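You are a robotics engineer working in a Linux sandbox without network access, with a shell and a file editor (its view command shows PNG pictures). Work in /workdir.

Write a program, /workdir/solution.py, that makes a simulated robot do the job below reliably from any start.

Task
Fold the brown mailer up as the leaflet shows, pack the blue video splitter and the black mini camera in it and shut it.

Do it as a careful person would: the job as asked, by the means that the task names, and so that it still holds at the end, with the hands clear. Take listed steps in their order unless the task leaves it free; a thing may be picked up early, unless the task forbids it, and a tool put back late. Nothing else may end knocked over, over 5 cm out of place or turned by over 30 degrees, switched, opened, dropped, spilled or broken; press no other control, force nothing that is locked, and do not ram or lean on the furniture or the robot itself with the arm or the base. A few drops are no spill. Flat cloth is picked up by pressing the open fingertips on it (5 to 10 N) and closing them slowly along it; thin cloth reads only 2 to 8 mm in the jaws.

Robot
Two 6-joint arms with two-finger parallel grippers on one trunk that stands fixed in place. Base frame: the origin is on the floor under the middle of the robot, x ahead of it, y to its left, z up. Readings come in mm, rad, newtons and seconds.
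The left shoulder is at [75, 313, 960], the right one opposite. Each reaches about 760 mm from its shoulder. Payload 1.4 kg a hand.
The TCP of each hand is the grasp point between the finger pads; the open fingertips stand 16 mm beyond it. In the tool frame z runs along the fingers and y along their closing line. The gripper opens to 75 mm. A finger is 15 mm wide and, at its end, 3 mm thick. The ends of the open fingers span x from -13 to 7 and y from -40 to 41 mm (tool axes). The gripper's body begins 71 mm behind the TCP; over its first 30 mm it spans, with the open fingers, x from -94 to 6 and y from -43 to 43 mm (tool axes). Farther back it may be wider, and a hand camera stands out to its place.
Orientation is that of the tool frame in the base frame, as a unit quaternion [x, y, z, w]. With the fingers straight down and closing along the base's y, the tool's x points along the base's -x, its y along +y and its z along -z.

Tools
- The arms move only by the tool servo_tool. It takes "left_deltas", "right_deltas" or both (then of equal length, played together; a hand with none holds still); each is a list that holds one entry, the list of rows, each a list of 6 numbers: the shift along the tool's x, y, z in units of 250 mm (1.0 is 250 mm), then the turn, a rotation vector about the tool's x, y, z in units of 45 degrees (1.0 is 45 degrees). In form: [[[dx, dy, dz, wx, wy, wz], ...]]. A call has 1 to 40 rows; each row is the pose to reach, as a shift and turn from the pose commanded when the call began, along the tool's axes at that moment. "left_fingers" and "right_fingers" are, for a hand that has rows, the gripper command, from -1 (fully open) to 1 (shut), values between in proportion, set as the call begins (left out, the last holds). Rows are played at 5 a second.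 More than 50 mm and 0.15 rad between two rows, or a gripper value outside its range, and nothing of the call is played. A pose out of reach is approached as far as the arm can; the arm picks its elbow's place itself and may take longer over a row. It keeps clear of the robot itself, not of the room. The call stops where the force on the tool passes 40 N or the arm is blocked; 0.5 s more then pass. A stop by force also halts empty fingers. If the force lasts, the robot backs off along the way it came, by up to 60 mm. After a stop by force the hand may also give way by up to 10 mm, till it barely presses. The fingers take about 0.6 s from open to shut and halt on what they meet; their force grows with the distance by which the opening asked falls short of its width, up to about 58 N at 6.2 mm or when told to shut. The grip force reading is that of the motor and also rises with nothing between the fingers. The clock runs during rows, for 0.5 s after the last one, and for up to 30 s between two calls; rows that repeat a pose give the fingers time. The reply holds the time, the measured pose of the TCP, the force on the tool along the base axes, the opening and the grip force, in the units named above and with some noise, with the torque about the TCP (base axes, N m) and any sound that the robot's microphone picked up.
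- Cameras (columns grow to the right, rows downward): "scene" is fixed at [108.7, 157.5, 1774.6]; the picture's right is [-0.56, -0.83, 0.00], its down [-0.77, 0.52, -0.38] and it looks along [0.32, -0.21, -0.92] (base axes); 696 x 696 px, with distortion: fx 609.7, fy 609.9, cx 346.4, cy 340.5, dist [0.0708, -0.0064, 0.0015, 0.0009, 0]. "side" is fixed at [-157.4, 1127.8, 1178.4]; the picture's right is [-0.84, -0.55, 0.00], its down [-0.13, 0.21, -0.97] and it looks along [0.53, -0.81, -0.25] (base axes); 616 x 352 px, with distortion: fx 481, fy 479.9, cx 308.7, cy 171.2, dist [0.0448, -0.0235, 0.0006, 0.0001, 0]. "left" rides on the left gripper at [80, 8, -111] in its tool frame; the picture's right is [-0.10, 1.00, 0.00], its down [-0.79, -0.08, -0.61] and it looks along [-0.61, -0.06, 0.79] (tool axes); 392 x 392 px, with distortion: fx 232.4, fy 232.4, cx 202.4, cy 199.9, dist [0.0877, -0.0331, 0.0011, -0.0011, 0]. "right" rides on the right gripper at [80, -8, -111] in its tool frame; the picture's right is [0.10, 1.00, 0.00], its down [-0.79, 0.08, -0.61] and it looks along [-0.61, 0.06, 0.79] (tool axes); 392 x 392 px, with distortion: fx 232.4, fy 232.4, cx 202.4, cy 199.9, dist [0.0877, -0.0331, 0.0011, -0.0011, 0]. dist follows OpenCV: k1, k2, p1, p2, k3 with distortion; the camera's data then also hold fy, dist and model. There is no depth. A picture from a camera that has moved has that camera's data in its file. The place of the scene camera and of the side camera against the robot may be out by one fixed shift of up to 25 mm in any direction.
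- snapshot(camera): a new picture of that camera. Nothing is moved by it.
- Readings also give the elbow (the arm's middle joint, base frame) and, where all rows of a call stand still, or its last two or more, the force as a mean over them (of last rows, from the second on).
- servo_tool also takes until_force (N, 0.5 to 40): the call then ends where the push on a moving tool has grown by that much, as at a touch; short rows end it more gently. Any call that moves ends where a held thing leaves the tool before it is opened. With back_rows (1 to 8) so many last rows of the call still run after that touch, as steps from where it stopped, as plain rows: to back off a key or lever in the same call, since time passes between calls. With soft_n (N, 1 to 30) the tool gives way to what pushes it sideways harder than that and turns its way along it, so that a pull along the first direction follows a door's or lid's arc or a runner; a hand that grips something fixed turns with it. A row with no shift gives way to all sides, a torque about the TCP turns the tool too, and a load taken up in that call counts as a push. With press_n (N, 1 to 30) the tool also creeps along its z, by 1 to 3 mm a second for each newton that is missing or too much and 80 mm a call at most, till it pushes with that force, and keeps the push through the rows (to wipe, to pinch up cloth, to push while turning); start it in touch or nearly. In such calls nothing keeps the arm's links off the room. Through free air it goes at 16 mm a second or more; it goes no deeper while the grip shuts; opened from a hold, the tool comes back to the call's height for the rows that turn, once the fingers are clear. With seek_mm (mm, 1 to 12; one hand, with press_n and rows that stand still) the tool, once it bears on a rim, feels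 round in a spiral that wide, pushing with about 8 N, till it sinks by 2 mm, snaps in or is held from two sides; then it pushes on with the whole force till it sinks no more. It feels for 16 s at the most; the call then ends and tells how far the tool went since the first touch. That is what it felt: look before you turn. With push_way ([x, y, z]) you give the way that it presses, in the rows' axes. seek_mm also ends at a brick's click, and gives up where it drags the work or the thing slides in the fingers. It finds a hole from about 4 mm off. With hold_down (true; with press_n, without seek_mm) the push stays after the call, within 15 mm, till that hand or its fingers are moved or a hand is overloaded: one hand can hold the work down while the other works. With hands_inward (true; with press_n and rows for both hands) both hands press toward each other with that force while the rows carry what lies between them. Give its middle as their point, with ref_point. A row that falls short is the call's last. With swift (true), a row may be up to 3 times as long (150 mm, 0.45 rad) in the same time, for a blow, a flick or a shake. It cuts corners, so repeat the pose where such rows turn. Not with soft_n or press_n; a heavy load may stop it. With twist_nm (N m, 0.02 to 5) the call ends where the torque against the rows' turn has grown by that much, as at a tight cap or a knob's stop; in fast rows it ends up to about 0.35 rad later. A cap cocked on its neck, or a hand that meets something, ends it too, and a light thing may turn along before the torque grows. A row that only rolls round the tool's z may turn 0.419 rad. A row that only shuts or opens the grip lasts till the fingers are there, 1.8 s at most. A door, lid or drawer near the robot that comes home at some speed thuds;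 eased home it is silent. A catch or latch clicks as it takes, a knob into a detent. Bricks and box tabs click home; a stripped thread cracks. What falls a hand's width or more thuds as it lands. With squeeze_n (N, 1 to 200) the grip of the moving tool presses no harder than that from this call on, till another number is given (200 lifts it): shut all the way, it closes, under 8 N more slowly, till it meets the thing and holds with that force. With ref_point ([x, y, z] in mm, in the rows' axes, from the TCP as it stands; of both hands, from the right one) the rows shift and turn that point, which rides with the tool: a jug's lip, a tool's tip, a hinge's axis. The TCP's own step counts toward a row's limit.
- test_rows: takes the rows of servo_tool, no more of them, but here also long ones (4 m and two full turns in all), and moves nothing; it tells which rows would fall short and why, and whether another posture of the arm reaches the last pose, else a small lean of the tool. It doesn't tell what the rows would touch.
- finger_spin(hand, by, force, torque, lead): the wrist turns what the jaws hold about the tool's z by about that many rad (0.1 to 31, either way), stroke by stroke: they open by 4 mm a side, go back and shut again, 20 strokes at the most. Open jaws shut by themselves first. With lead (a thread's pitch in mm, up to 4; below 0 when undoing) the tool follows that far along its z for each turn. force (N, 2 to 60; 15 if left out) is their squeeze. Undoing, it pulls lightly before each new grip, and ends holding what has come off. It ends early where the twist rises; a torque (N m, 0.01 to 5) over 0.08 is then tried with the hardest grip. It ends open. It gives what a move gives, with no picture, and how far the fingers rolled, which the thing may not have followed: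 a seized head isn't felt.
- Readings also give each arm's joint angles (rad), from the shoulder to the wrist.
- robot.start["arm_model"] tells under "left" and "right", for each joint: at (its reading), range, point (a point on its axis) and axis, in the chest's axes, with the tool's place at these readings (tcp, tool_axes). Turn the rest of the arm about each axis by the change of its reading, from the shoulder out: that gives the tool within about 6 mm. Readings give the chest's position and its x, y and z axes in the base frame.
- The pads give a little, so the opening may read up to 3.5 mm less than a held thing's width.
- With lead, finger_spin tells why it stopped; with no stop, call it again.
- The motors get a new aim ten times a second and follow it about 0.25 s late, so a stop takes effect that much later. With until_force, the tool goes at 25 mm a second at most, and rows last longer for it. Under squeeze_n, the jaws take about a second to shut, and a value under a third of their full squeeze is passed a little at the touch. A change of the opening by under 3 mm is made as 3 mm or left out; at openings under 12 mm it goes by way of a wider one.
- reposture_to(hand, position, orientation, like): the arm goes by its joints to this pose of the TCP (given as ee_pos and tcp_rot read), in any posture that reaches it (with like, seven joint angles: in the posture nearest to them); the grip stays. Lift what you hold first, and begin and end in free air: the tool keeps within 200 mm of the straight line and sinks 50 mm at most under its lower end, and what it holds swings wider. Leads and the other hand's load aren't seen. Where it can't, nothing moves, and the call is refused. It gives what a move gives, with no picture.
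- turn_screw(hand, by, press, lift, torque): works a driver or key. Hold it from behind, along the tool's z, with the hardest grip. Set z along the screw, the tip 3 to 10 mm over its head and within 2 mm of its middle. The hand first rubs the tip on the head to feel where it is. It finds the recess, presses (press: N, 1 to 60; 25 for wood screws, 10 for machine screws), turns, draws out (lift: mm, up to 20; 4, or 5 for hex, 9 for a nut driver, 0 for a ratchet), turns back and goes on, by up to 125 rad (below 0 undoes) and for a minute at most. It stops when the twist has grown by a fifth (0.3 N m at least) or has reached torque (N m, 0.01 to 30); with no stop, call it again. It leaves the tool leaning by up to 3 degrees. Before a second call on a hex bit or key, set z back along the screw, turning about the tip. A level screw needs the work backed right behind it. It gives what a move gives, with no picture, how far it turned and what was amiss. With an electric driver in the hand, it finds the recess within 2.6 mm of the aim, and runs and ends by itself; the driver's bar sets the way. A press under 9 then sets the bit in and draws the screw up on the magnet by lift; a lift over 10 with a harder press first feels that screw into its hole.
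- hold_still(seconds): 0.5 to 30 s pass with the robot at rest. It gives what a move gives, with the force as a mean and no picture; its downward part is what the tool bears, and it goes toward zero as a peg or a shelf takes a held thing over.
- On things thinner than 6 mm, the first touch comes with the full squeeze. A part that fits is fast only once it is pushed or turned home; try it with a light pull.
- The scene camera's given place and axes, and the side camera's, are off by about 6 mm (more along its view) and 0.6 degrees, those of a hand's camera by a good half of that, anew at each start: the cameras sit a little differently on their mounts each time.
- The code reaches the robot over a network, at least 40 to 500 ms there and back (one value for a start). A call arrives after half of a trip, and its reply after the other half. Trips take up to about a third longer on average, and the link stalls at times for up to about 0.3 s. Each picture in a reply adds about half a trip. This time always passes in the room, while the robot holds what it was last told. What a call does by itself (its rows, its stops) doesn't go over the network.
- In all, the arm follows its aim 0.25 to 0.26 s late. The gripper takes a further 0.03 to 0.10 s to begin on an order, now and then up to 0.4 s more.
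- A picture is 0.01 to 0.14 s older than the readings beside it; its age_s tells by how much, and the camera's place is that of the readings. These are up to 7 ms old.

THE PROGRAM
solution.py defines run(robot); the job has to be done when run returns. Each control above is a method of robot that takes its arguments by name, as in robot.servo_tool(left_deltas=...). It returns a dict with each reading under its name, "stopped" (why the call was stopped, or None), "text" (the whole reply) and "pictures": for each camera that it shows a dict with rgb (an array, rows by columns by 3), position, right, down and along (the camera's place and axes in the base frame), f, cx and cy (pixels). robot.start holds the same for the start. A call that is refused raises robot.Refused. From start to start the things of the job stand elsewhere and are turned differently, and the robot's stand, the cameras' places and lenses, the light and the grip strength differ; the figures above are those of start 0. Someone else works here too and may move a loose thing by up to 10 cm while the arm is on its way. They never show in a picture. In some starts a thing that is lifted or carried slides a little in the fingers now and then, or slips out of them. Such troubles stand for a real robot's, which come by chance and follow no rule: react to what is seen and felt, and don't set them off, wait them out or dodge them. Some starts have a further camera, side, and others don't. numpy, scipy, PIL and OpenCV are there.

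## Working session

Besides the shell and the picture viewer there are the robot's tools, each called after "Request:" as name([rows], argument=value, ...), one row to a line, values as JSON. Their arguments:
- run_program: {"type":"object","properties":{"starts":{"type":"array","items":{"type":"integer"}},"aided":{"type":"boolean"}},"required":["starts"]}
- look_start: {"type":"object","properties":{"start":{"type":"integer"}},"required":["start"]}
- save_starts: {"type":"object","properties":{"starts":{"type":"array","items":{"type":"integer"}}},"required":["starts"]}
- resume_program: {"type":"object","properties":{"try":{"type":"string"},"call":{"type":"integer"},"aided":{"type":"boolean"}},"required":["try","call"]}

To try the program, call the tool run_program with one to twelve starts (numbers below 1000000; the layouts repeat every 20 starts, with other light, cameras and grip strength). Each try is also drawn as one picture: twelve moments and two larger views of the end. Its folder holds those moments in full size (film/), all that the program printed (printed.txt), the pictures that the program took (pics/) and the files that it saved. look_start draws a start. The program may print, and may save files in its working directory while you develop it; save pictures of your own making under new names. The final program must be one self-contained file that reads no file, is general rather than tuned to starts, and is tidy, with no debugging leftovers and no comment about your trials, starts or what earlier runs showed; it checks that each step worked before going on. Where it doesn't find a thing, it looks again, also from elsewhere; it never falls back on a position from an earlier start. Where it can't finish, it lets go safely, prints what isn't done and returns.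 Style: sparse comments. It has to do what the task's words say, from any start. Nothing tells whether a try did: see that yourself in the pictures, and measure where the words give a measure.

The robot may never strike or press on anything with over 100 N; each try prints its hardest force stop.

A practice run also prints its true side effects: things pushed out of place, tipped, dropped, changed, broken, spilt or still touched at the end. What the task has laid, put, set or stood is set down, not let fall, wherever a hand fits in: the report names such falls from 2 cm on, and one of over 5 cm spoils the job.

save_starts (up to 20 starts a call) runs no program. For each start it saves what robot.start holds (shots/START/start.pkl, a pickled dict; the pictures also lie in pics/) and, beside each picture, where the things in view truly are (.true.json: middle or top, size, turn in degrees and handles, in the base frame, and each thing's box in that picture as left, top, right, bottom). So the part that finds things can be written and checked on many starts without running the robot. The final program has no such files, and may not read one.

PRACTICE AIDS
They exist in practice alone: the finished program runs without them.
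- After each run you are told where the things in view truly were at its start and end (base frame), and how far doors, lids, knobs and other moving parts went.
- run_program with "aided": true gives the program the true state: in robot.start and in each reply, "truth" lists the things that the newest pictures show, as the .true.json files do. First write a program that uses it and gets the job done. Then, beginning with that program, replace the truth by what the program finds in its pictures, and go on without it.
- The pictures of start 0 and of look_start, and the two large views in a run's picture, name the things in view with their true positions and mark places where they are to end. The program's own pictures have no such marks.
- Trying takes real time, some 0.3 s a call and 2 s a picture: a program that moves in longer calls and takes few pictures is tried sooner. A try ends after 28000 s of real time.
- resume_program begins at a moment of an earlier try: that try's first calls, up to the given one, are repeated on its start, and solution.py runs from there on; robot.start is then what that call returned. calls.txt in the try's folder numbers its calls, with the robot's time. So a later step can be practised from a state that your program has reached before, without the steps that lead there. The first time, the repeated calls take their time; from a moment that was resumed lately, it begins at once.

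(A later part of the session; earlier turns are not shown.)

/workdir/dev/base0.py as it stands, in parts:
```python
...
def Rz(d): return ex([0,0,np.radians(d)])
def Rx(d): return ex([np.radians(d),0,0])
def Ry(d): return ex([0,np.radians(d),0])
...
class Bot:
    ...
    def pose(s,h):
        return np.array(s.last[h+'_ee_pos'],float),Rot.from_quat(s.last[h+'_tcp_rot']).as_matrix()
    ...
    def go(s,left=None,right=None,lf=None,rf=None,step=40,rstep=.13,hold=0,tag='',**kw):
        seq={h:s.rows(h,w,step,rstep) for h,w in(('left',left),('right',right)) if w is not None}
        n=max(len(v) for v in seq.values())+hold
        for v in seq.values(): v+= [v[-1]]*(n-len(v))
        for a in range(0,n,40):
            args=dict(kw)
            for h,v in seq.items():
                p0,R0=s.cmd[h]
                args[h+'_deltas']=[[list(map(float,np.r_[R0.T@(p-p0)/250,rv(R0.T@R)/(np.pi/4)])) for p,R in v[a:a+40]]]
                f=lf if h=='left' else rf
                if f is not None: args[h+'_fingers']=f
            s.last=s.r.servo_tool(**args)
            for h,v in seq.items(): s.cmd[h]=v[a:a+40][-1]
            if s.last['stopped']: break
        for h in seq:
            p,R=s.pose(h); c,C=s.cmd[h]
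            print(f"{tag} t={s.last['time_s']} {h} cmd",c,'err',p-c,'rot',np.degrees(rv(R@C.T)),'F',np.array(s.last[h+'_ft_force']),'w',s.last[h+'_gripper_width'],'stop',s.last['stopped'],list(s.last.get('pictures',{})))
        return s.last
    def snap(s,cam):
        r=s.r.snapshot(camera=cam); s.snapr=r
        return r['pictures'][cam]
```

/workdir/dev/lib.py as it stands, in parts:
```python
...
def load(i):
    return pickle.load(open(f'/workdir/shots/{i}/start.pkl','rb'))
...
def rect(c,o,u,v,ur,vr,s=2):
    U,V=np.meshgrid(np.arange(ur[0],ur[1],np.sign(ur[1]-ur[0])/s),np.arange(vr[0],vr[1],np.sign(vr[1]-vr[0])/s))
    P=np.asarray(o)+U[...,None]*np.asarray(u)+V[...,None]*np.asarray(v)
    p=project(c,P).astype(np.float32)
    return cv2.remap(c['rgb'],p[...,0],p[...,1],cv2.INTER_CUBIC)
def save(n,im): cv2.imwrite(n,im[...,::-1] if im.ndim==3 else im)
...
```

View /workdir/runs/002_start0/film.png

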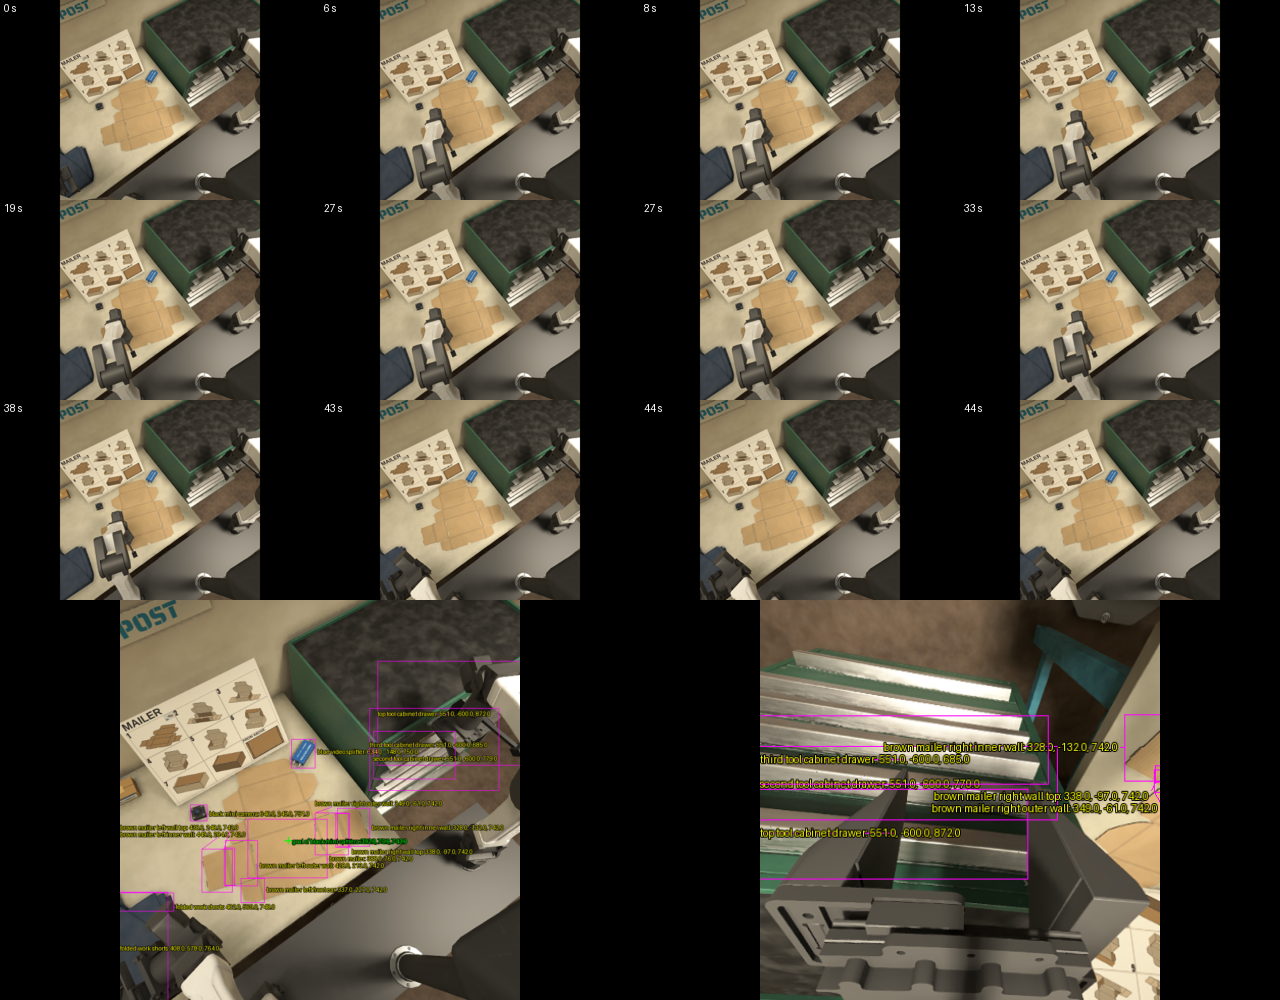

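```bash
cd /workdir; cat > dev/mont.py <<'E'
import sys,cv2,numpy as np,os
out=sys.argv[1]; h=int(sys.argv[2]); ncol=int(sys.argv[3]); ims=[]
for f in sys.argv[4:]:
    crop=None
    if ':' in f: f,c=f.split(':'); crop=list(map(int,c.split(',')))
    im=cv2.imread(f)
    if crop: im=im[crop[1]:crop[3],crop[0]:crop[2]]
    s=h/im.shape[0]; im=cv2.resize(im,None,fx=s,fy=s,interpolation=cv2.INTER_CUBIC if s>1 else cv2.INTER_AREA)
    im=im[:h]; 
    cv2.putText(im,os.path.basename(f)[:-4],(4,14),0,.5,(0,255,0),1); ims.append(im)
rows=[np.hstack(ims[i:i+ncol]) for i in range(0,len(ims),ncol)]
W=max(r.shape[1] for r in rows)
cv2.imwrite(out,np.vstack([np.pad(r,((0,0),(0,W-r.shape[1]),(0,0))) for r in rows]))
E
P=runs/002_start0/pics; python3 dev/mont.py v/m.png 520 3 $P/003_left.png $P/006_left.png $P/037_left.png $P/007_side.png:200,30,480,290 $P/038_side.png:200,30,480,290 $P/044_side.png:100,0,480,290
```

```text
(no output)
```

View /workdir/v/m.png

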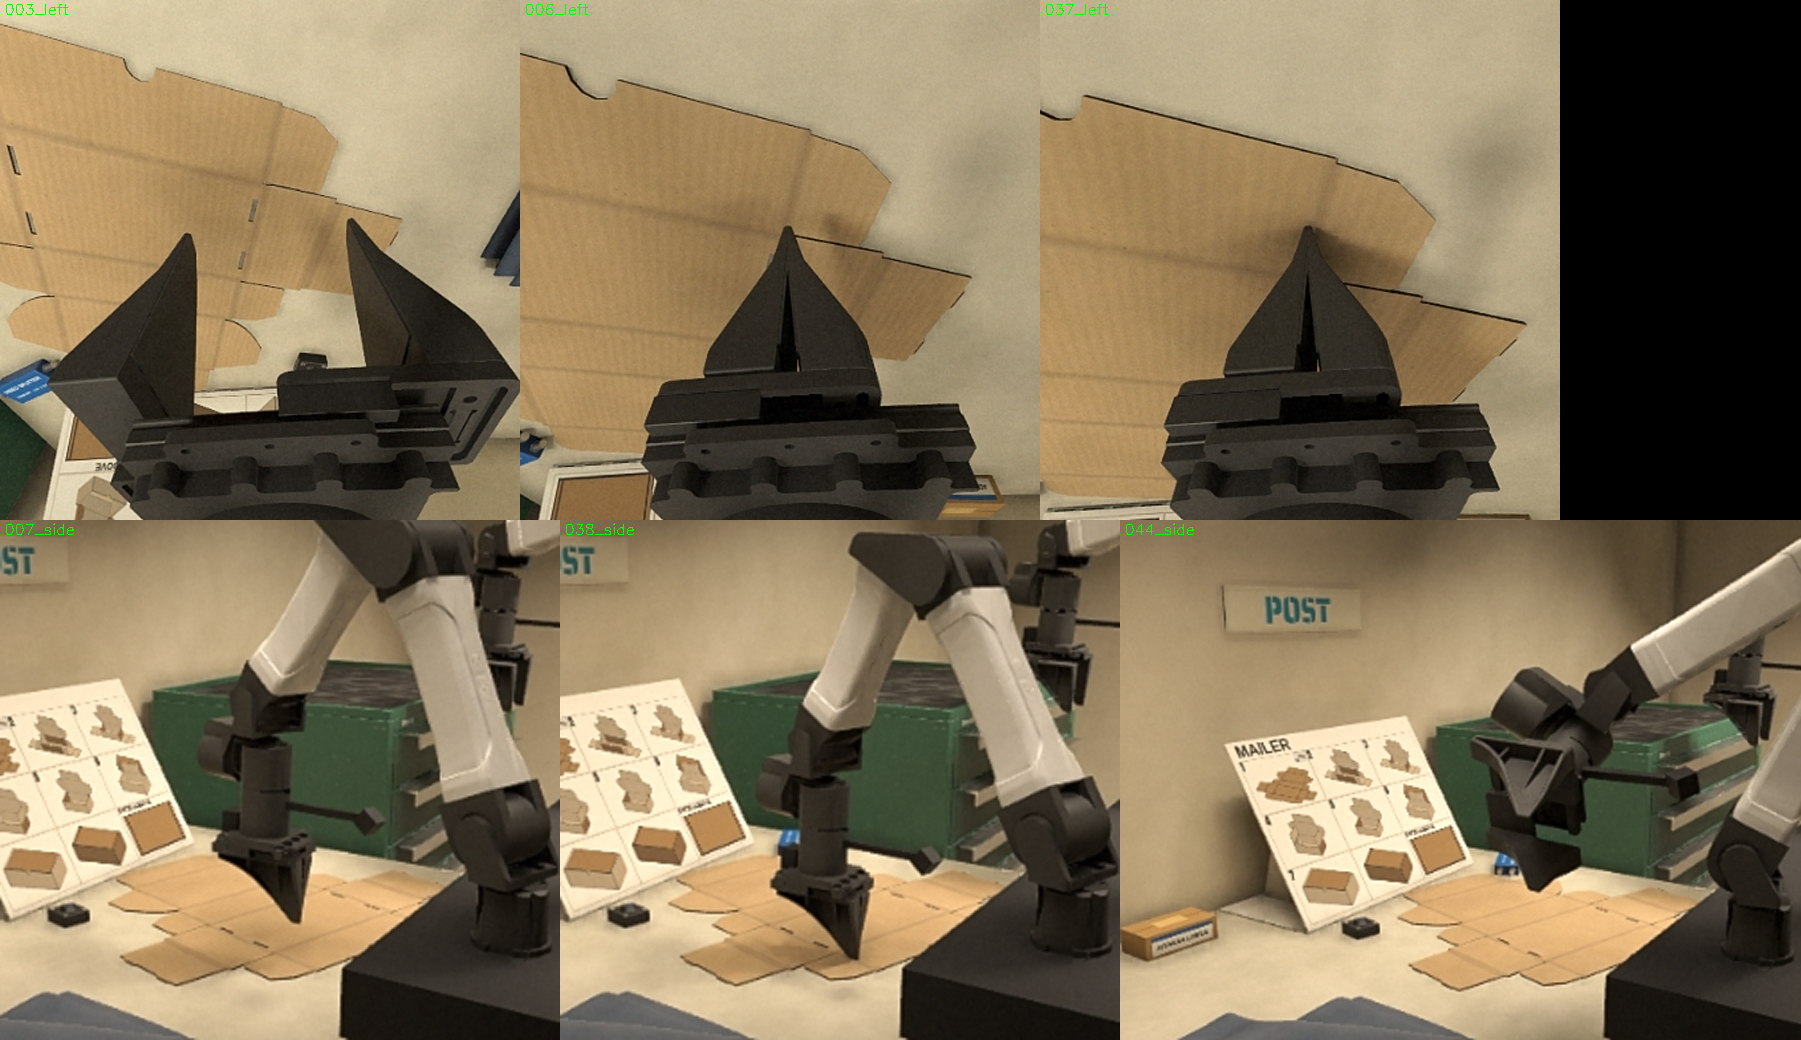

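```bash
cd /workdir/dev; cat > a.py <<'E'
from lib import *
ims=[]
for i in range(20):
    c=load(i)['pictures']['scene']
    im=rect(c,[0,0,740],[0,-1,0],[1,0,0],(-500,500),(850,50),0.4)
    for x in range(100,850,100):
        y=int((850-x)*.4); cv2.line(im,(0,y),(400,y),(255,0,0) if x==200 else (120,120,255),1) if x in(200,700) else cv2.line(im,(0,y),(8,y),(255,0,0),1)
    cv2.line(im,(200,0),(200,10),(255,0,0),1);cv2.line(im,(320,0),(320,320),(120,120,255),1)
    cv2.putText(im,str(i),(10,20),0,.7,(0,255,0),2); ims.append(im)
save('../v/all.png',np.vstack([np.hstack(ims[r*5:r*5+5]) for r in range(4)]))
ims=[]
for i in (15,18,7):
    c=load(i)['pictures']['scene']; ims.append(c['rgb'][350:])
save('../v/m.png',np.hstack(ims))
E
python3 a.py
```

```text
(no output)
```

View /workdir/v/all.png

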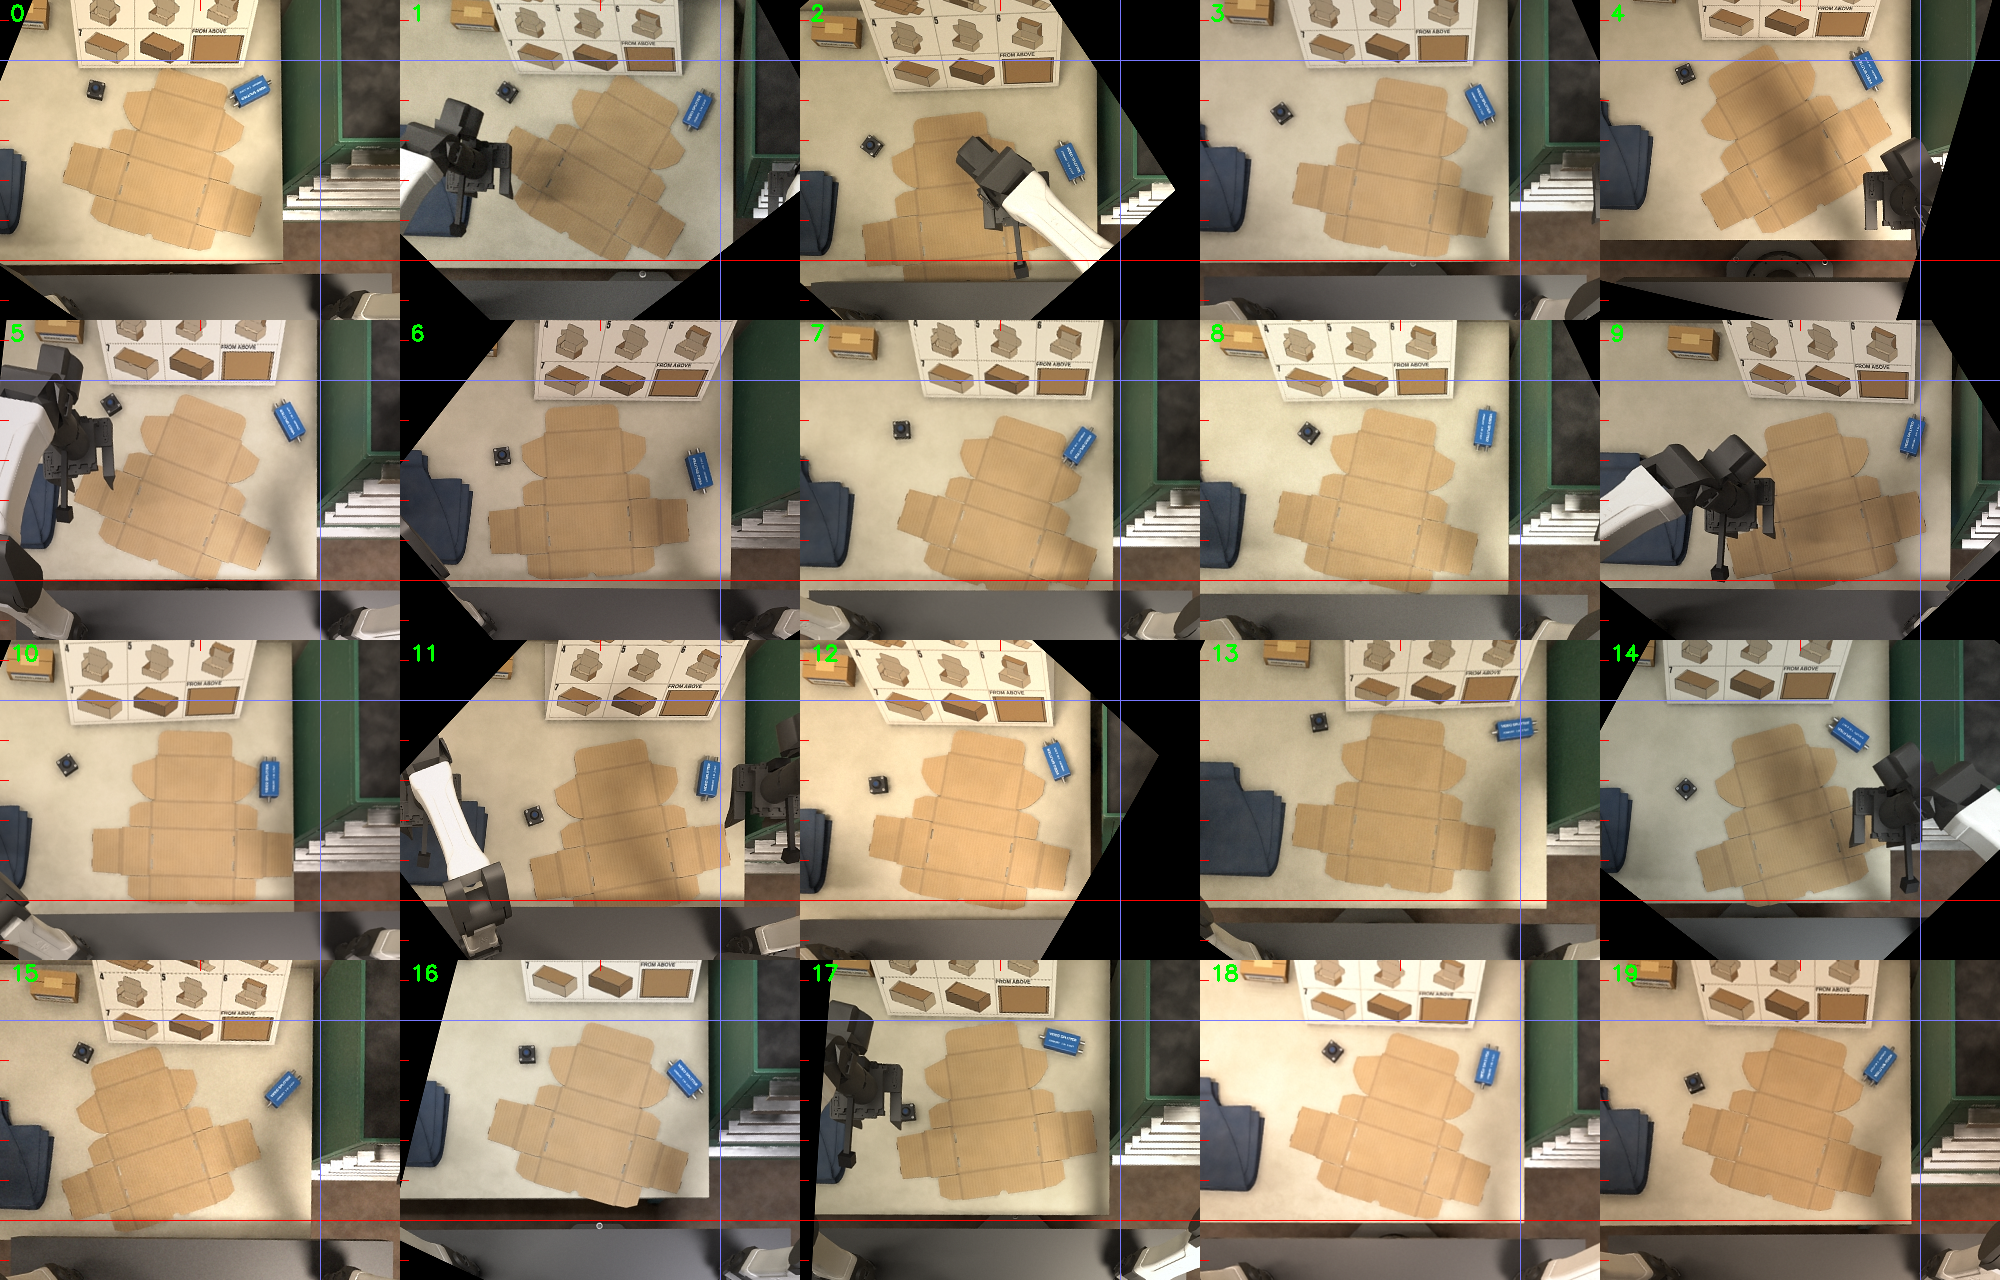

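View /workdir/v/m.png

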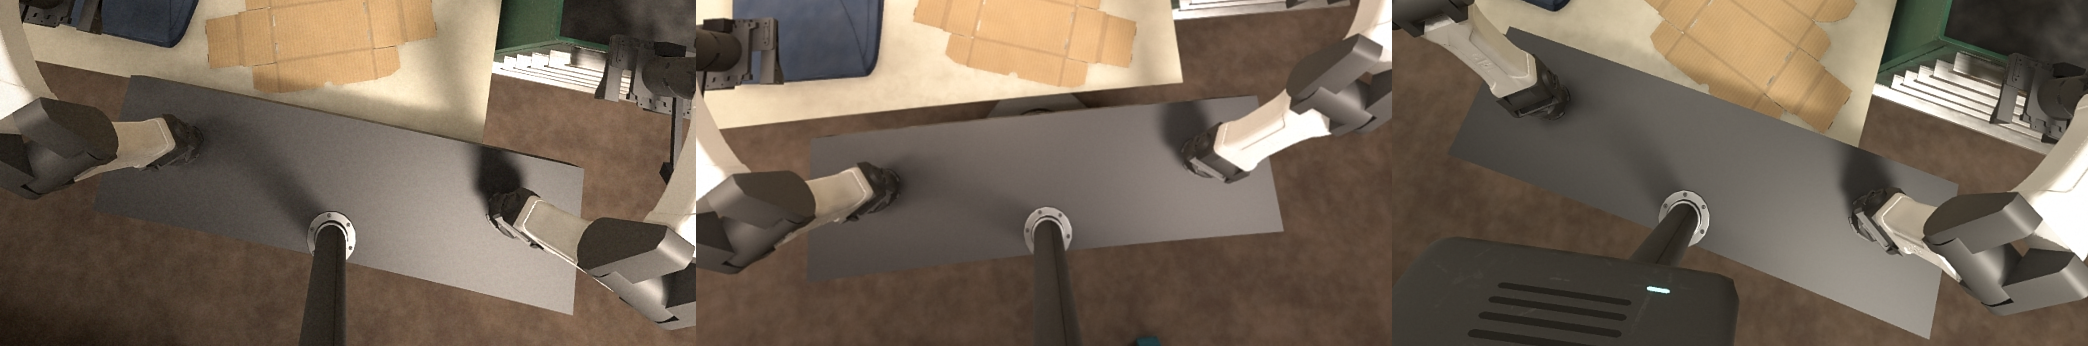

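```bash
cd /workdir/dev; cat >> lib.py <<'E'
def ray(c,px):
    K=np.array([[c['f'],0,c['cx']],[0,c.get('fy',c['f']),c['cy']],[0,0,1]])
    n=cv2.undistortPoints(np.array(px,float).reshape(-1,1,2),K,np.array(c.get('dist',[0]*5),float)).reshape(-1,2)
    d=n[:,:1]*np.array(c['right'])+n[:,1:]*np.array(c['down'])+np.array(c['along'])
    return d/np.linalg.norm(d,axis=1)[:,None]
def tri(obs):
    A=np.zeros((3,3));b=np.zeros(3)
    for c,px in obs:
        d=ray(c,px)[0]; M=np.eye(3)-np.outer(d,d); A+=M;b+=M@np.array(c['position'])
    return np.linalg.solve(A,b)
E
cat > a.py <<'E'
from lib import *
np.set_printoptions(precision=2,suppress=True,linewidth=200)
C={i:load(i)['pictures']['scene'] for i in (15,18,7)}
for z in (860,875,890):
  for i,px in [(15,[(132,425),(583,517)]),(18,[(113,488),(560,447)]),(7,[(118,378),(565,534)])]:
    d=ray(C[i],px); print(z,i,(C[i]['position']+d*((z-C[i]['position'][2])/d[:,2:])).ravel())
c=load(0)['pictures']['side']
print(tri([(C[15],(132,425)),(C[18],(113,488)),(C[7],(118,378)),(c,(200+343/2,30+(968-520)/2))]))
from scipy.spatial.transform import Rotation as Rot
for i in (0,1,2):
  for h in('left','right'):
    m=load(i)['arm_model'][h]; q=np.array(m['at']); P=np.array(m['point']);A=np.array(m['axis']); tcp=np.array(m['tcp']);T=np.array(m['tool_axes'])
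    tgt=[0,0,0,np.pi/2,np.pi/2,np.pi/2,0]
    for j in [0,1,3,4,5,6]:
        R=Rot.from_rotvec(A[j]/np.linalg.norm(A[j])*(tgt[j]-q[j])).as_matrix()
        P[j+1:]=(P[j+1:]-P[j])@R.T+P[j]; A[j+1:]=A[j+1:]@R.T; tcp=R@(tcp-P[j])+P[j]; T=T@R.T
    print(h,P.ravel(),tcp,A.ravel(),T.ravel())
for i in range(20):
    s=load(i); print(i,s['left_ee_pos'],s['right_ee_pos'],s['left_tcp_rot'],s['chest position'],s['pictures']['left']['f'],s['pictures']['left']['rgb'].shape,s['pictures']['side']['position'])
E
python3 a.py
```

```text
860 15 [ 165.09  420.56  860.    158.34 -423.44  860.  ]
860 18 [ 161.42  448.29  860.    155.64 -410.26  860.  ]
860 7 [ 166.18  416.33  860.    168.28 -429.32  860.  ]
875 15 [ 166.09  414.25  875.    159.45 -416.38  875.  ]
875 18 [ 162.18  441.36  875.    156.49 -403.96  875.  ]
875 7 [ 165.52  409.    875.    167.59 -423.33  875.  ]
890 15 [ 167.09  407.95  890.    160.55 -409.31  890.  ]
890 18 [ 162.94  434.44  890.    157.34 -397.65  890.  ]
890 7 [ 164.87  401.67  890.    166.9  -417.33  890.  ]
[164.45 437.07 841.54]
left [ 60.   300.   -40.9   80.02 299.94   0.    80.02 299.94   0.    79.95 299.94 264.03 324.99 299.91 324.04 364.46 300.   250.07 325.01 299.94 214.73] [280.96 299.94  83.74] [ 0.  0. -1.  0.  1.  0.  0.  0.  0.  0.  1. -0.  0.  1.  0.  1. -0.  0. -0.  0.  1.] [-1.  0. -0. -0.  1. -0.  0. -0. -1.]
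right [  60.   -300.    -40.9    79.95 -299.96    0.     79.95 -299.96    0.     79.97 -299.99  263.97  324.95 -299.95  324.02  364.46 -300.04  249.99  324.94 -299.98  214.72] [ 281.01 -299.98   83.69] [ 0.  0.  1. -0.  1.  0.  0.  0.  0. -0.  1. -0. -0.  1. -0. -1. -0. -0.  0. -0. -1.] [-1. -0. -0. -0.  1. -0.  0. -0. -1.]
left [ 60.   300.   -40.9   79.99 299.98   0.    79.99 299.98   0.    79.96 300.01 263.96 324.99 299.95 324.06 364.5  300.   250.09 324.95 299.96 214.76] [280.98 300.01  83.71] [ 0.  0. -1.  0.  1.  0.  0.  0.  0.  0.  1. -0.  0.  1. -0.  1. -0.  0. -0. -0.  1.] [-1.  0. -0.  0.  1.  0.  0.  0. -1.]
right [  60.   -300.    -40.9    79.96 -299.97    0.     79.96 -299.97    0.     80.04 -299.96  263.98  325.03 -299.98  324.01  364.54 -299.97  250.03  324.98 -299.98  214.71] [ 281.02 -299.97   83.75] [ 0.  0.  1. -0.  1.  0.  0.  0.  0. -0.  1.  0. -0.  1.  0. -1. -0. -0. -0. -0. -1.] [-1. -0.  0. -0.  1. -0. -0. -0. -1.]
left [ 60.   300.   -40.9   80.02 300.01   0.    80.02 300.01   0.    80.03 299.99 264.02 325.03 300.   324.   364.49 300.02 249.98 325.05 300.02 214.69] [281.   300.01  83.66] [ 0.  0. -1. -0.  1.  0.  0.  0.  0. -0.  1. -0. -0.  1. -0.  1.  0.  0. -0. -0.  1.] [-1.  0. -0. -0.  1. -0.  0.  0. -1.]
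right [  60.   -300.    -40.9    79.95 -300.     -0.     79.95 -300.     -0.     79.95 -299.99  264.04  324.95 -299.97  324.03  364.52 -299.97  250.02  324.95 -300.    214.73] [ 280.93 -299.98   83.66] [ 0.  0.  1. -0.  1.  0.  0.  0.  0. -0.  1. -0. -0.  1. -0. -1. -0.  0. -0.  0. -1.] [-1.  0.  0.  0.  1.  0. -0.  0. -1.]
0 [239.0, 488.3, 994.4] [282.1, -433.7, 978.1] [-0.002, 1.0, 0.006, -0.001] [-0.1, -0.1, 959.9] 232.4 (392, 392, 3) [-157.4 1127.8 1178.4]
1 [344.2, 194.5, 952.5] [271.0, -456.0, 992.0] [0.001, 1.0, 0.003, 0.002] [0.0, -0.0, 960.1] 232.4 (392, 392, 3) [ 113.4 1042.6 1203.4]
2 [255.2, 590.6, 952.3] [273.3, -25.1, 952.2] [-0.003, 1.0, 0.007, -0.003] [-0.1, 0.0, 960.1] 232.4 (392, 392, 3) [ 619.   988.  1194.7]
3 [252.9, 474.9, 983.6] [270.3, -449.2, 984.4] [-0.002, 1.0, 0.005, 0.0] [0.0, -0.0, 959.9] 232.4 (392, 392, 3) [  81.   857.4 1056.4]
4 [252.8, 474.7, 975.2] [303.2, -137.6, 1006.6] [-0.002, 1.0, 0.006, 0.0] [-0.1, 0.1, 959.9] 232.4 (392, 392, 3) [ 325.9  984.8 1093.7]
5 [361.2, 230.9, 973.7] [282.0, -436.7, 983.7] [0.001, 1.0, -0.002, 0.001] [0.1, -0.0, 960.0] 232.4 (392, 392, 3) [ 119.4  730.6 1110.5]
6 [315.5, 541.3, 952.5] [271.1, -452.8, 971.0] [-0.002, 1.0, 0.007, 0.001] [0.1, -0.0, 960.1] 232.4 (392, 392, 3) [ -50.2  816.9 1228. ]
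7 [314.5, 536.2, 952.7] [269.5, -451.3, 986.8] [-0.002, 1.0, 0.008, 0.0] [-0.1, 0.0, 960.0] 232.4 (392, 392, 3) [   8.6  866.6 1176.1]
8 [250.3, 476.5, 993.8] [272.9, -447.5, 951.5] [-0.002, 1.0, 0.004, 0.0] [-0.1, 0.0, 959.9] 232.4 (392, 392, 3) [ 477.9 1201.1 1286.8]
9 [270.6, 44.8, 952.3] [291.8, -563.7, 953.7] [0.001, 1.0, 0.002, 0.003] [-0.1, -0.0, 960.2] 232.4 (392, 392, 3) [  97.7  611.8 1148.2]
10 [298.6, 556.9, 952.5] [279.9, -437.0, 974.0] [-0.002, 1.0, 0.008, -0.001] [0.0, 0.0, 960.0] 232.4 (392, 392, 3) [ -29.3  871.1 1154.2]
11 [291.5, 415.2, 1001.6] [315.2, -235.3, 1008.2] [0.0, 1.0, 0.001, -0.003] [0.3, -0.2, 960.0] 232.4 (392, 392, 3) [ 641.1  810.4 1202.2]
12 [229.8, 500.7, 977.6] [289.0, -422.0, 954.1] [-0.002, 1.0, 0.005, -0.002] [-0.1, -0.0, 960.0] 232.4 (392, 392, 3) [-104.4 1173.9 1212. ]
13 [334.9, 514.0, 953.5] [318.2, -534.7, 953.8] [-0.002, 1.0, 0.009, 0.001] [0.1, 0.0, 960.2] 232.4 (392, 392, 3) [  -4.8  824.2 1077.3]
14 [247.5, 481.3, 1022.0] [317.8, -96.1, 952.0] [-0.002, 1.0, 0.006, -0.001] [-0.1, 0.1, 959.9] 232.4 (392, 392, 3) [ 198.4  955.5 1214.7]
15 [229.0, 498.0, 997.4] [289.6, -423.0, 986.6] [-0.001, 1.0, 0.008, -0.002] [0.1, 0.0, 959.9] 232.4 (392, 392, 3) [ 209.   893.6 1132.2]
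16 [324.0, 530.8, 953.4] [266.3, -460.4, 1005.0] [-0.001, 1.0, 0.007, 0.001] [0.1, -0.1, 960.0] 232.4 (392, 392, 3) [ -12.   785.7 1282.1]
17 [367.4, 217.5, 975.0] [337.7, -510.3, 955.6] [0.001, 1.0, 0.003, 0.002] [0.2, 0.0, 960.2] 232.4 (392, 392, 3) [ 157.   708.2 1085.2]
18 [267.7, 460.3, 1005.7] [324.7, -531.6, 952.1] [-0.002, 1.0, 0.006, -0.001] [-0.2, -0.2, 959.9] 232.4 (392, 392, 3) [-296.7  929.8 1408. ]
19 [246.1, 481.5, 1006.2] [275.1, -441.8, 996.9] [-0.002, 1.0, 0.009, 0.001] [-0.0, -0.1, 960.2] 232.4 (392, 392, 3) [ 295.   906.9 1142.4]
```

```bash
cd /workdir/dev; cat >> base0.py <<'E'
def boxframe(tr):
    m=[t for t in tr if t['name']=='brown mailer'][0]
    return np.array([m['centre'][0],m['centre'][1],740.]),Rz(m['yaw'])
def things(r):
    t=r['truth']; return t['things'] if isinstance(t,dict) else t
def angles(r):
    return ' '.join(f"{''.join(w[0] for w in t['name'].split()[2:])}={t['now']}" for t in things(r) if 'mailer' in t['name'] and 'now' in t)+' '+str([(t['centre'],t['yaw'],t.get('tilt')) for t in things(r) if t['name']=='brown mailer'])
def ori(cam,pitch=0,roll=0):
    # cam: direction of the camera side in the box frame; pitch>0 leans toward the camera; roll>0 leans toward tool +y
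    return Rz(cam)@np.diag([1.,-1,-1])@Ry(-pitch)@Rx(roll)
class Fr:
    def __init__(s,o,R): s.o=o; s.R=R
    def __call__(s,u,v,z,O,tip=(0,0,16)):
        R=s.R@O; return s.o+s.R@np.array([u,v,z],float)-R@np.array(tip,float),R
    def inv(s,p,R,tip=(0,0,16)): return s.R.T@(p+R@np.array(tip,float)-s.o)
E
cat > e2.py <<'E'
def run(robot):
    b=Bot(robot); B=Fr(*boxframe(things(robot.start)))
    def rep(h='left'): print('     tip',B.inv(*b.pose(h)),angles(b.last))
    OR=ori(-60,10,-15); OL=ori(180,25)
    b.go(left=[B(-275,0,150,OL)],right=[B(40,0,200,OR)],lf=1,rf=1)
    b.go(left=[B(-275,0,20,OL)],right=[B(40,0,20,OR)])
    b.go(left=[B(-275,0,-8,OL)],right=[B(40,0,-15,OR)],step=10); rep(); rep('right')
    b.snap('left'); b.snap('scene')
    for u in (-260,-250,-240):
        b.go(left=[B(u,0,-5,OL)],step=5); rep()
    b.snap('left')
    for a in (2,4,6,9,12,20,30,45,60,75,90,105,120):
        r=130 if a<10 else 120
        b.go(left=[B(-108-r*np.cos(np.radians(a)),0,r*np.sin(np.radians(a)),OL)],step=10); rep()
        if a in(6,20,60,120): b.snap('left'); b.snap('side')
    for a in (105,90,75,60,45):
        b.go(left=[B(-108-r*np.cos(np.radians(a)),0,r*np.sin(np.radians(a)),OL)],step=10); rep()
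    b.go(left=[B(-275,0,150,OL)]); rep()
    b.last=robot.hold_still(seconds=10); rep()
    b.snap('side')
E
cat base0.py e2.py > ../solution.py
```

```text
(no output)
```

Request:
run_program(starts=[0], aided=true)

```text
start 0: the program ran to its end; ended at 58 s after 38 calls; force stops 0; side effects: post box is still touched; picture: runs/003_start0/film.png
truly, at the start (base frame, mm): brown mailer middle [388.0, 78.0, 741.0], turned -107.0 degrees; blue video splitter middle [634.0, -148.0, 750.0], turned 117.0 degrees; brown mailer inside top [392.0, 77.0, 743.0], turned -107.0 degrees; black mini camera middle [640.0, 245.0, 751.0], turned -14.0 degrees; folded work shorts middle [408.0, 578.0, 764.0], turned -89.0 degrees; folded work shorts middle [402.0, 569.0, 748.0], turned -91.0 degrees; top tool cabinet drawer middle [551.0, -600.0, 872.0], slid to 0.0 (shut 0.0, open 375.0); second tool cabinet drawer middle [551.0, -600.0, 779.0], slid to 0.0 (shut 0.0, open 375.0); brown mailer left front ear middle [337.0, 230.0, 741.0], turned to -0.0 degrees (shut 90.0, open 0.0); brown mailer left inner wall middle [450.0, 286.0, 741.0], turned to 0.0 degrees (shut 90.0, open 0.0); brown mailer right inner wall middle [326.0, -129.0, 741.0], turned to 0.0 degrees (shut 90.0, open 0.0); brown mailer left wall top middle [439.0, 251.0, 741.0], turned to 0.0 degrees (shut 90.0, open 0.0); brown mailer left outer wall middle [428.0, 215.0, 741.0], turned to -0.0 degrees (shut 90.0, open 0.0); brown mailer right wall top middle [337.0, -94.0, 741.0], turned to 0.0 degrees (shut 90.0, open 0.0); third tool cabinet drawer middle [551.0, -600.0, 685.0], slid to 0.0 (shut 0.0, open 375.0)
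truly, at the end (base frame, mm): brown mailer middle [388.0, 79.0, 741.0], turned -107.0 degrees; blue video splitter middle [634.0, -148.0, 750.0], turned 117.0 degrees; brown mailer inside top [392.0, 78.0, 743.0], turned -107.0 degrees; black mini camera middle [640.0, 245.0, 751.0], turned -14.0 degrees; brown mailer right outer wall middle [347.0, -58.0, 741.0], turned to 0.0 degrees (shut 90.0, open 0.0); brown mailer back wall middle [477.0, 52.0, 741.0], turned to 0.0 degrees (shut 90.0, open 0.0); brown mailer front wall middle [299.0, 105.0, 741.0], turned to 0.0 degrees (shut 90.0, open 0.0); brown mailer right back ear middle [438.0, -73.0, 741.0], turned to 0.0 degrees (shut 90.0, open 0.0); brown mailer right front ear middle [263.0, -21.0, 741.0], turned to 0.0 degrees (shut 90.0, open 0.0); brown mailer right wall top middle [337.0, -94.0, 742.0], turned to -0.0 degrees (shut 90.0, open 0.0); brown mailer right inner wall middle [326.0, -129.0, 742.0], turned to -0.0 degrees (shut 90.0, open 0.0); brown mailer left inner wall middle [450.0, 286.0, 741.0], turned to -0.0 degrees (shut 90.0, open 0.0); brown mailer left outer wall middle [429.0, 215.0, 741.0], turned to 0.0 degrees (shut 90.0, open 0.0); brown mailer lid middle [565.0, 26.0, 742.0], turned to -0.0 degrees (shut 90.0, open 0.0); brown mailer left back ear middle [513.0, 179.0, 742.0], turned to 0.0 degrees (shut 90.0, open 0.0); brown mailer left wall top middle [439.0, 251.0, 741.0], turned to -0.0 degrees (shut 90.0, open 0.0)
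truly, parts that move: top tool cabinet drawer slides from 0 (shut) to 375 (open) mm: 0 at the start, 0 to 0 on the way, 0 at the end; second tool cabinet drawer slides from 0 (shut) to 375 (open) mm: 0 at the start, 0 to 0 on the way, 0 at the end; brown mailer left front ear turns from 90 (shut) to 0 (open) degrees: -0 at the start, -0 to -0 on the way, 0 at the end; brown mailer left inner wall turns from 90 (shut) to 0 (open) degrees: 0 at the start, 0 to 0 on the way, -0 at the end; brown mailer right inner wall turns from 90 (shut) to 0 (open) degrees: 0 at the start, 0 to 0 on the way, -0 at the end; brown mailer left wall top turns from 90 (shut) to 0 (open) degrees: 0 at the start, 0 to 0 on the way, -0 at the end; brown mailer left outer wall turns from 90 (shut) to 0 (open) degrees: -0 at the start, -0 to -0 on the way, 0 at the end; brown mailer right wall top turns from 90 (shut) to 0 (open) degrees: 0 at the start, 0 to 0 on the way, -0 at the end
rfe=0.0 low=0.0 rwt=-0.0 lwt=-0.0 lfe=0.0 lbe=0.0 liw=-0.0 riw=-0.0 [([388.0, 79.0, 741.0], -107.0, 0)]
 t=33.5 left cmd [412.5 158.  870.4] err [ 3.5  3.2 -3.5] rot [1.4 0.8 1.8] F [0.5 0.6 0.5] w 0.0 stop None []
     tip [-81.3   2.4 112.3] row=0.0 bw=0.0 fw=0.0 rbe=0.0 rfe=0.0 low=0.0 rwt=-0.0 lwt=-0.0 lfe=0.0 lbe=0.0 riw=-0.0 liw=-0.0 [([388.0, 79.0, 741.0], -107.0, 0)]
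 t=35.1 left cmd [404.  130.4 858.4] err [6.2 1.5 2.8] rot [ 0.8 -0.1  1.8] F [0.8 0.6 1.4] w 0.0 stop None []
     tip [-51.5   5.6 106.6] row=0.0 bw=0.0 fw=0.0 rbe=0.0 rfe=0.0 rwt=-0.0 low=0.0 lbe=0.0 lfe=0.0 lwt=-0.0 riw=-0.0 l=-0.0 [([388.0, 79.0, 741.0], -107.0, 0)]
 t=38.0 left cmd [412.5 158.  870.4] err [ 0.6  0.2 -5.5] rot [1.4 0.9 1.9] F [-0.8 -0.6 -1.8] w 0.0 stop None []
     tip [-77.5   0.4 110.3] row=0.0 bw=0.0 fw=0.0 rbe=0.0 rfe=0.0 low=0.0 rwt=-0.0 lwt=-0.0 lfe=0.0 lbe=0.0 riw=-0.0 liw=-0.0 [([388.0, 79.0, 741.0], -107.0, 0)]
 t=39.7 left cmd [421.6 187.7 874.5] err [-0.9  0.9 -4.9] rot [1.4 0.9 1.9] F [-2.9 -0.3 -0.9] w 0.0 stop None []
     tip [-108.8   -1.2  115. ] row=0.0 bw=0.0 fw=0.0 rbe=0.0 low=0.0 rfe=0.0 rwt=-0.0 lwt=-0.0 lfe=0.0 lbe=0.0 liw=-0.0 riw=-0.0 [([388.0, 79.0, 741.0], -107.0, 0)]
 t=41.5 left cmd [430.6 217.4 870.4] err [-0.   0.8  2.8] rot [ 1.1 -0.2  1.9] F [-1.9 -0.7 -1.1] w 0.0 stop None []
     tip [-140.    -0.1  118.6] row=0.0 bw=0.0 fw=0.0 rbe=0.0 rfe=0.0 low=0.0 lwt=-0.0 rwt=-0.0 liw=-0.0 lfe=0.0 lbe=0.0 riw=-0.0 [([388.0, 79.0, 741.0], -107.0, 0)]
 t=43.1 left cmd [439.1 245.1 858.4] err [-0.6  0.8  3.7] rot [ 0.9 -0.1  1.9] F [-2.6  0.2 -0.9] w 0.0 stop None []
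     tip [-168.8   -0.6  107.5] row=0.0 bw=0.0 fw=0.0 lwt=-0.0 low=0.0 liw=-0.0 rbe=0.0 rfe=0.0 rwt=-0.0 lfe=0.0 lbe=0.0 riw=-0.0 [([388.0, 79.0, 741.0], -107.0, 0)]
 t=44.8 left cmd [446.4 268.9 839.4] err [-4.2  0.   3.7] rot [0.6 0.6 1.9] F [-3.5 -0.2  0.4] w 0.0 stop None []
     tip [-191.7   -4.    88.5] row=0.0 bw=0.0 liw=-0.0 lwt=-0.0 fw=0.0 low=0.0 rbe=0.0 rfe=0.0 rwt=-0.0 lfe=0.0 lbe=0.0 riw=-0.0 [([388.0, 79.0, 741.0], -107.0, 0)]
 t=46.3 left cmd [470.4 347.5 904.5] err [-3.5  1.2  4.6] rot [ 0.5 -0.   2.2] F [-6.2 -1.5 -1.9] w 0.0 stop None []
     tip [-275.3   -3.5  154.5] row=0.0 bw=0.0 fw=0.0 rbe=0.0 rfe=0.0 rwt=-0.0 riw=-0.0 liw=-0.0 low=0.0 l=-0.0 lbe=0.0 lwt=-0.0 [([388.0, 79.0, 741.0], -107.0, 0)]
     tip [-275.7   -3.2  154.7] row=0.0 bw=0.0 fw=0.0 rbe=0.0 rfe=0.0 rwt=-0.0 riw=-0.0 liw=-0.0 low=0.0 l=-0.0 lbe=0.0 lwt=-0.0 [([388.0, 79.0, 741.0], -107.0, 0)]
```

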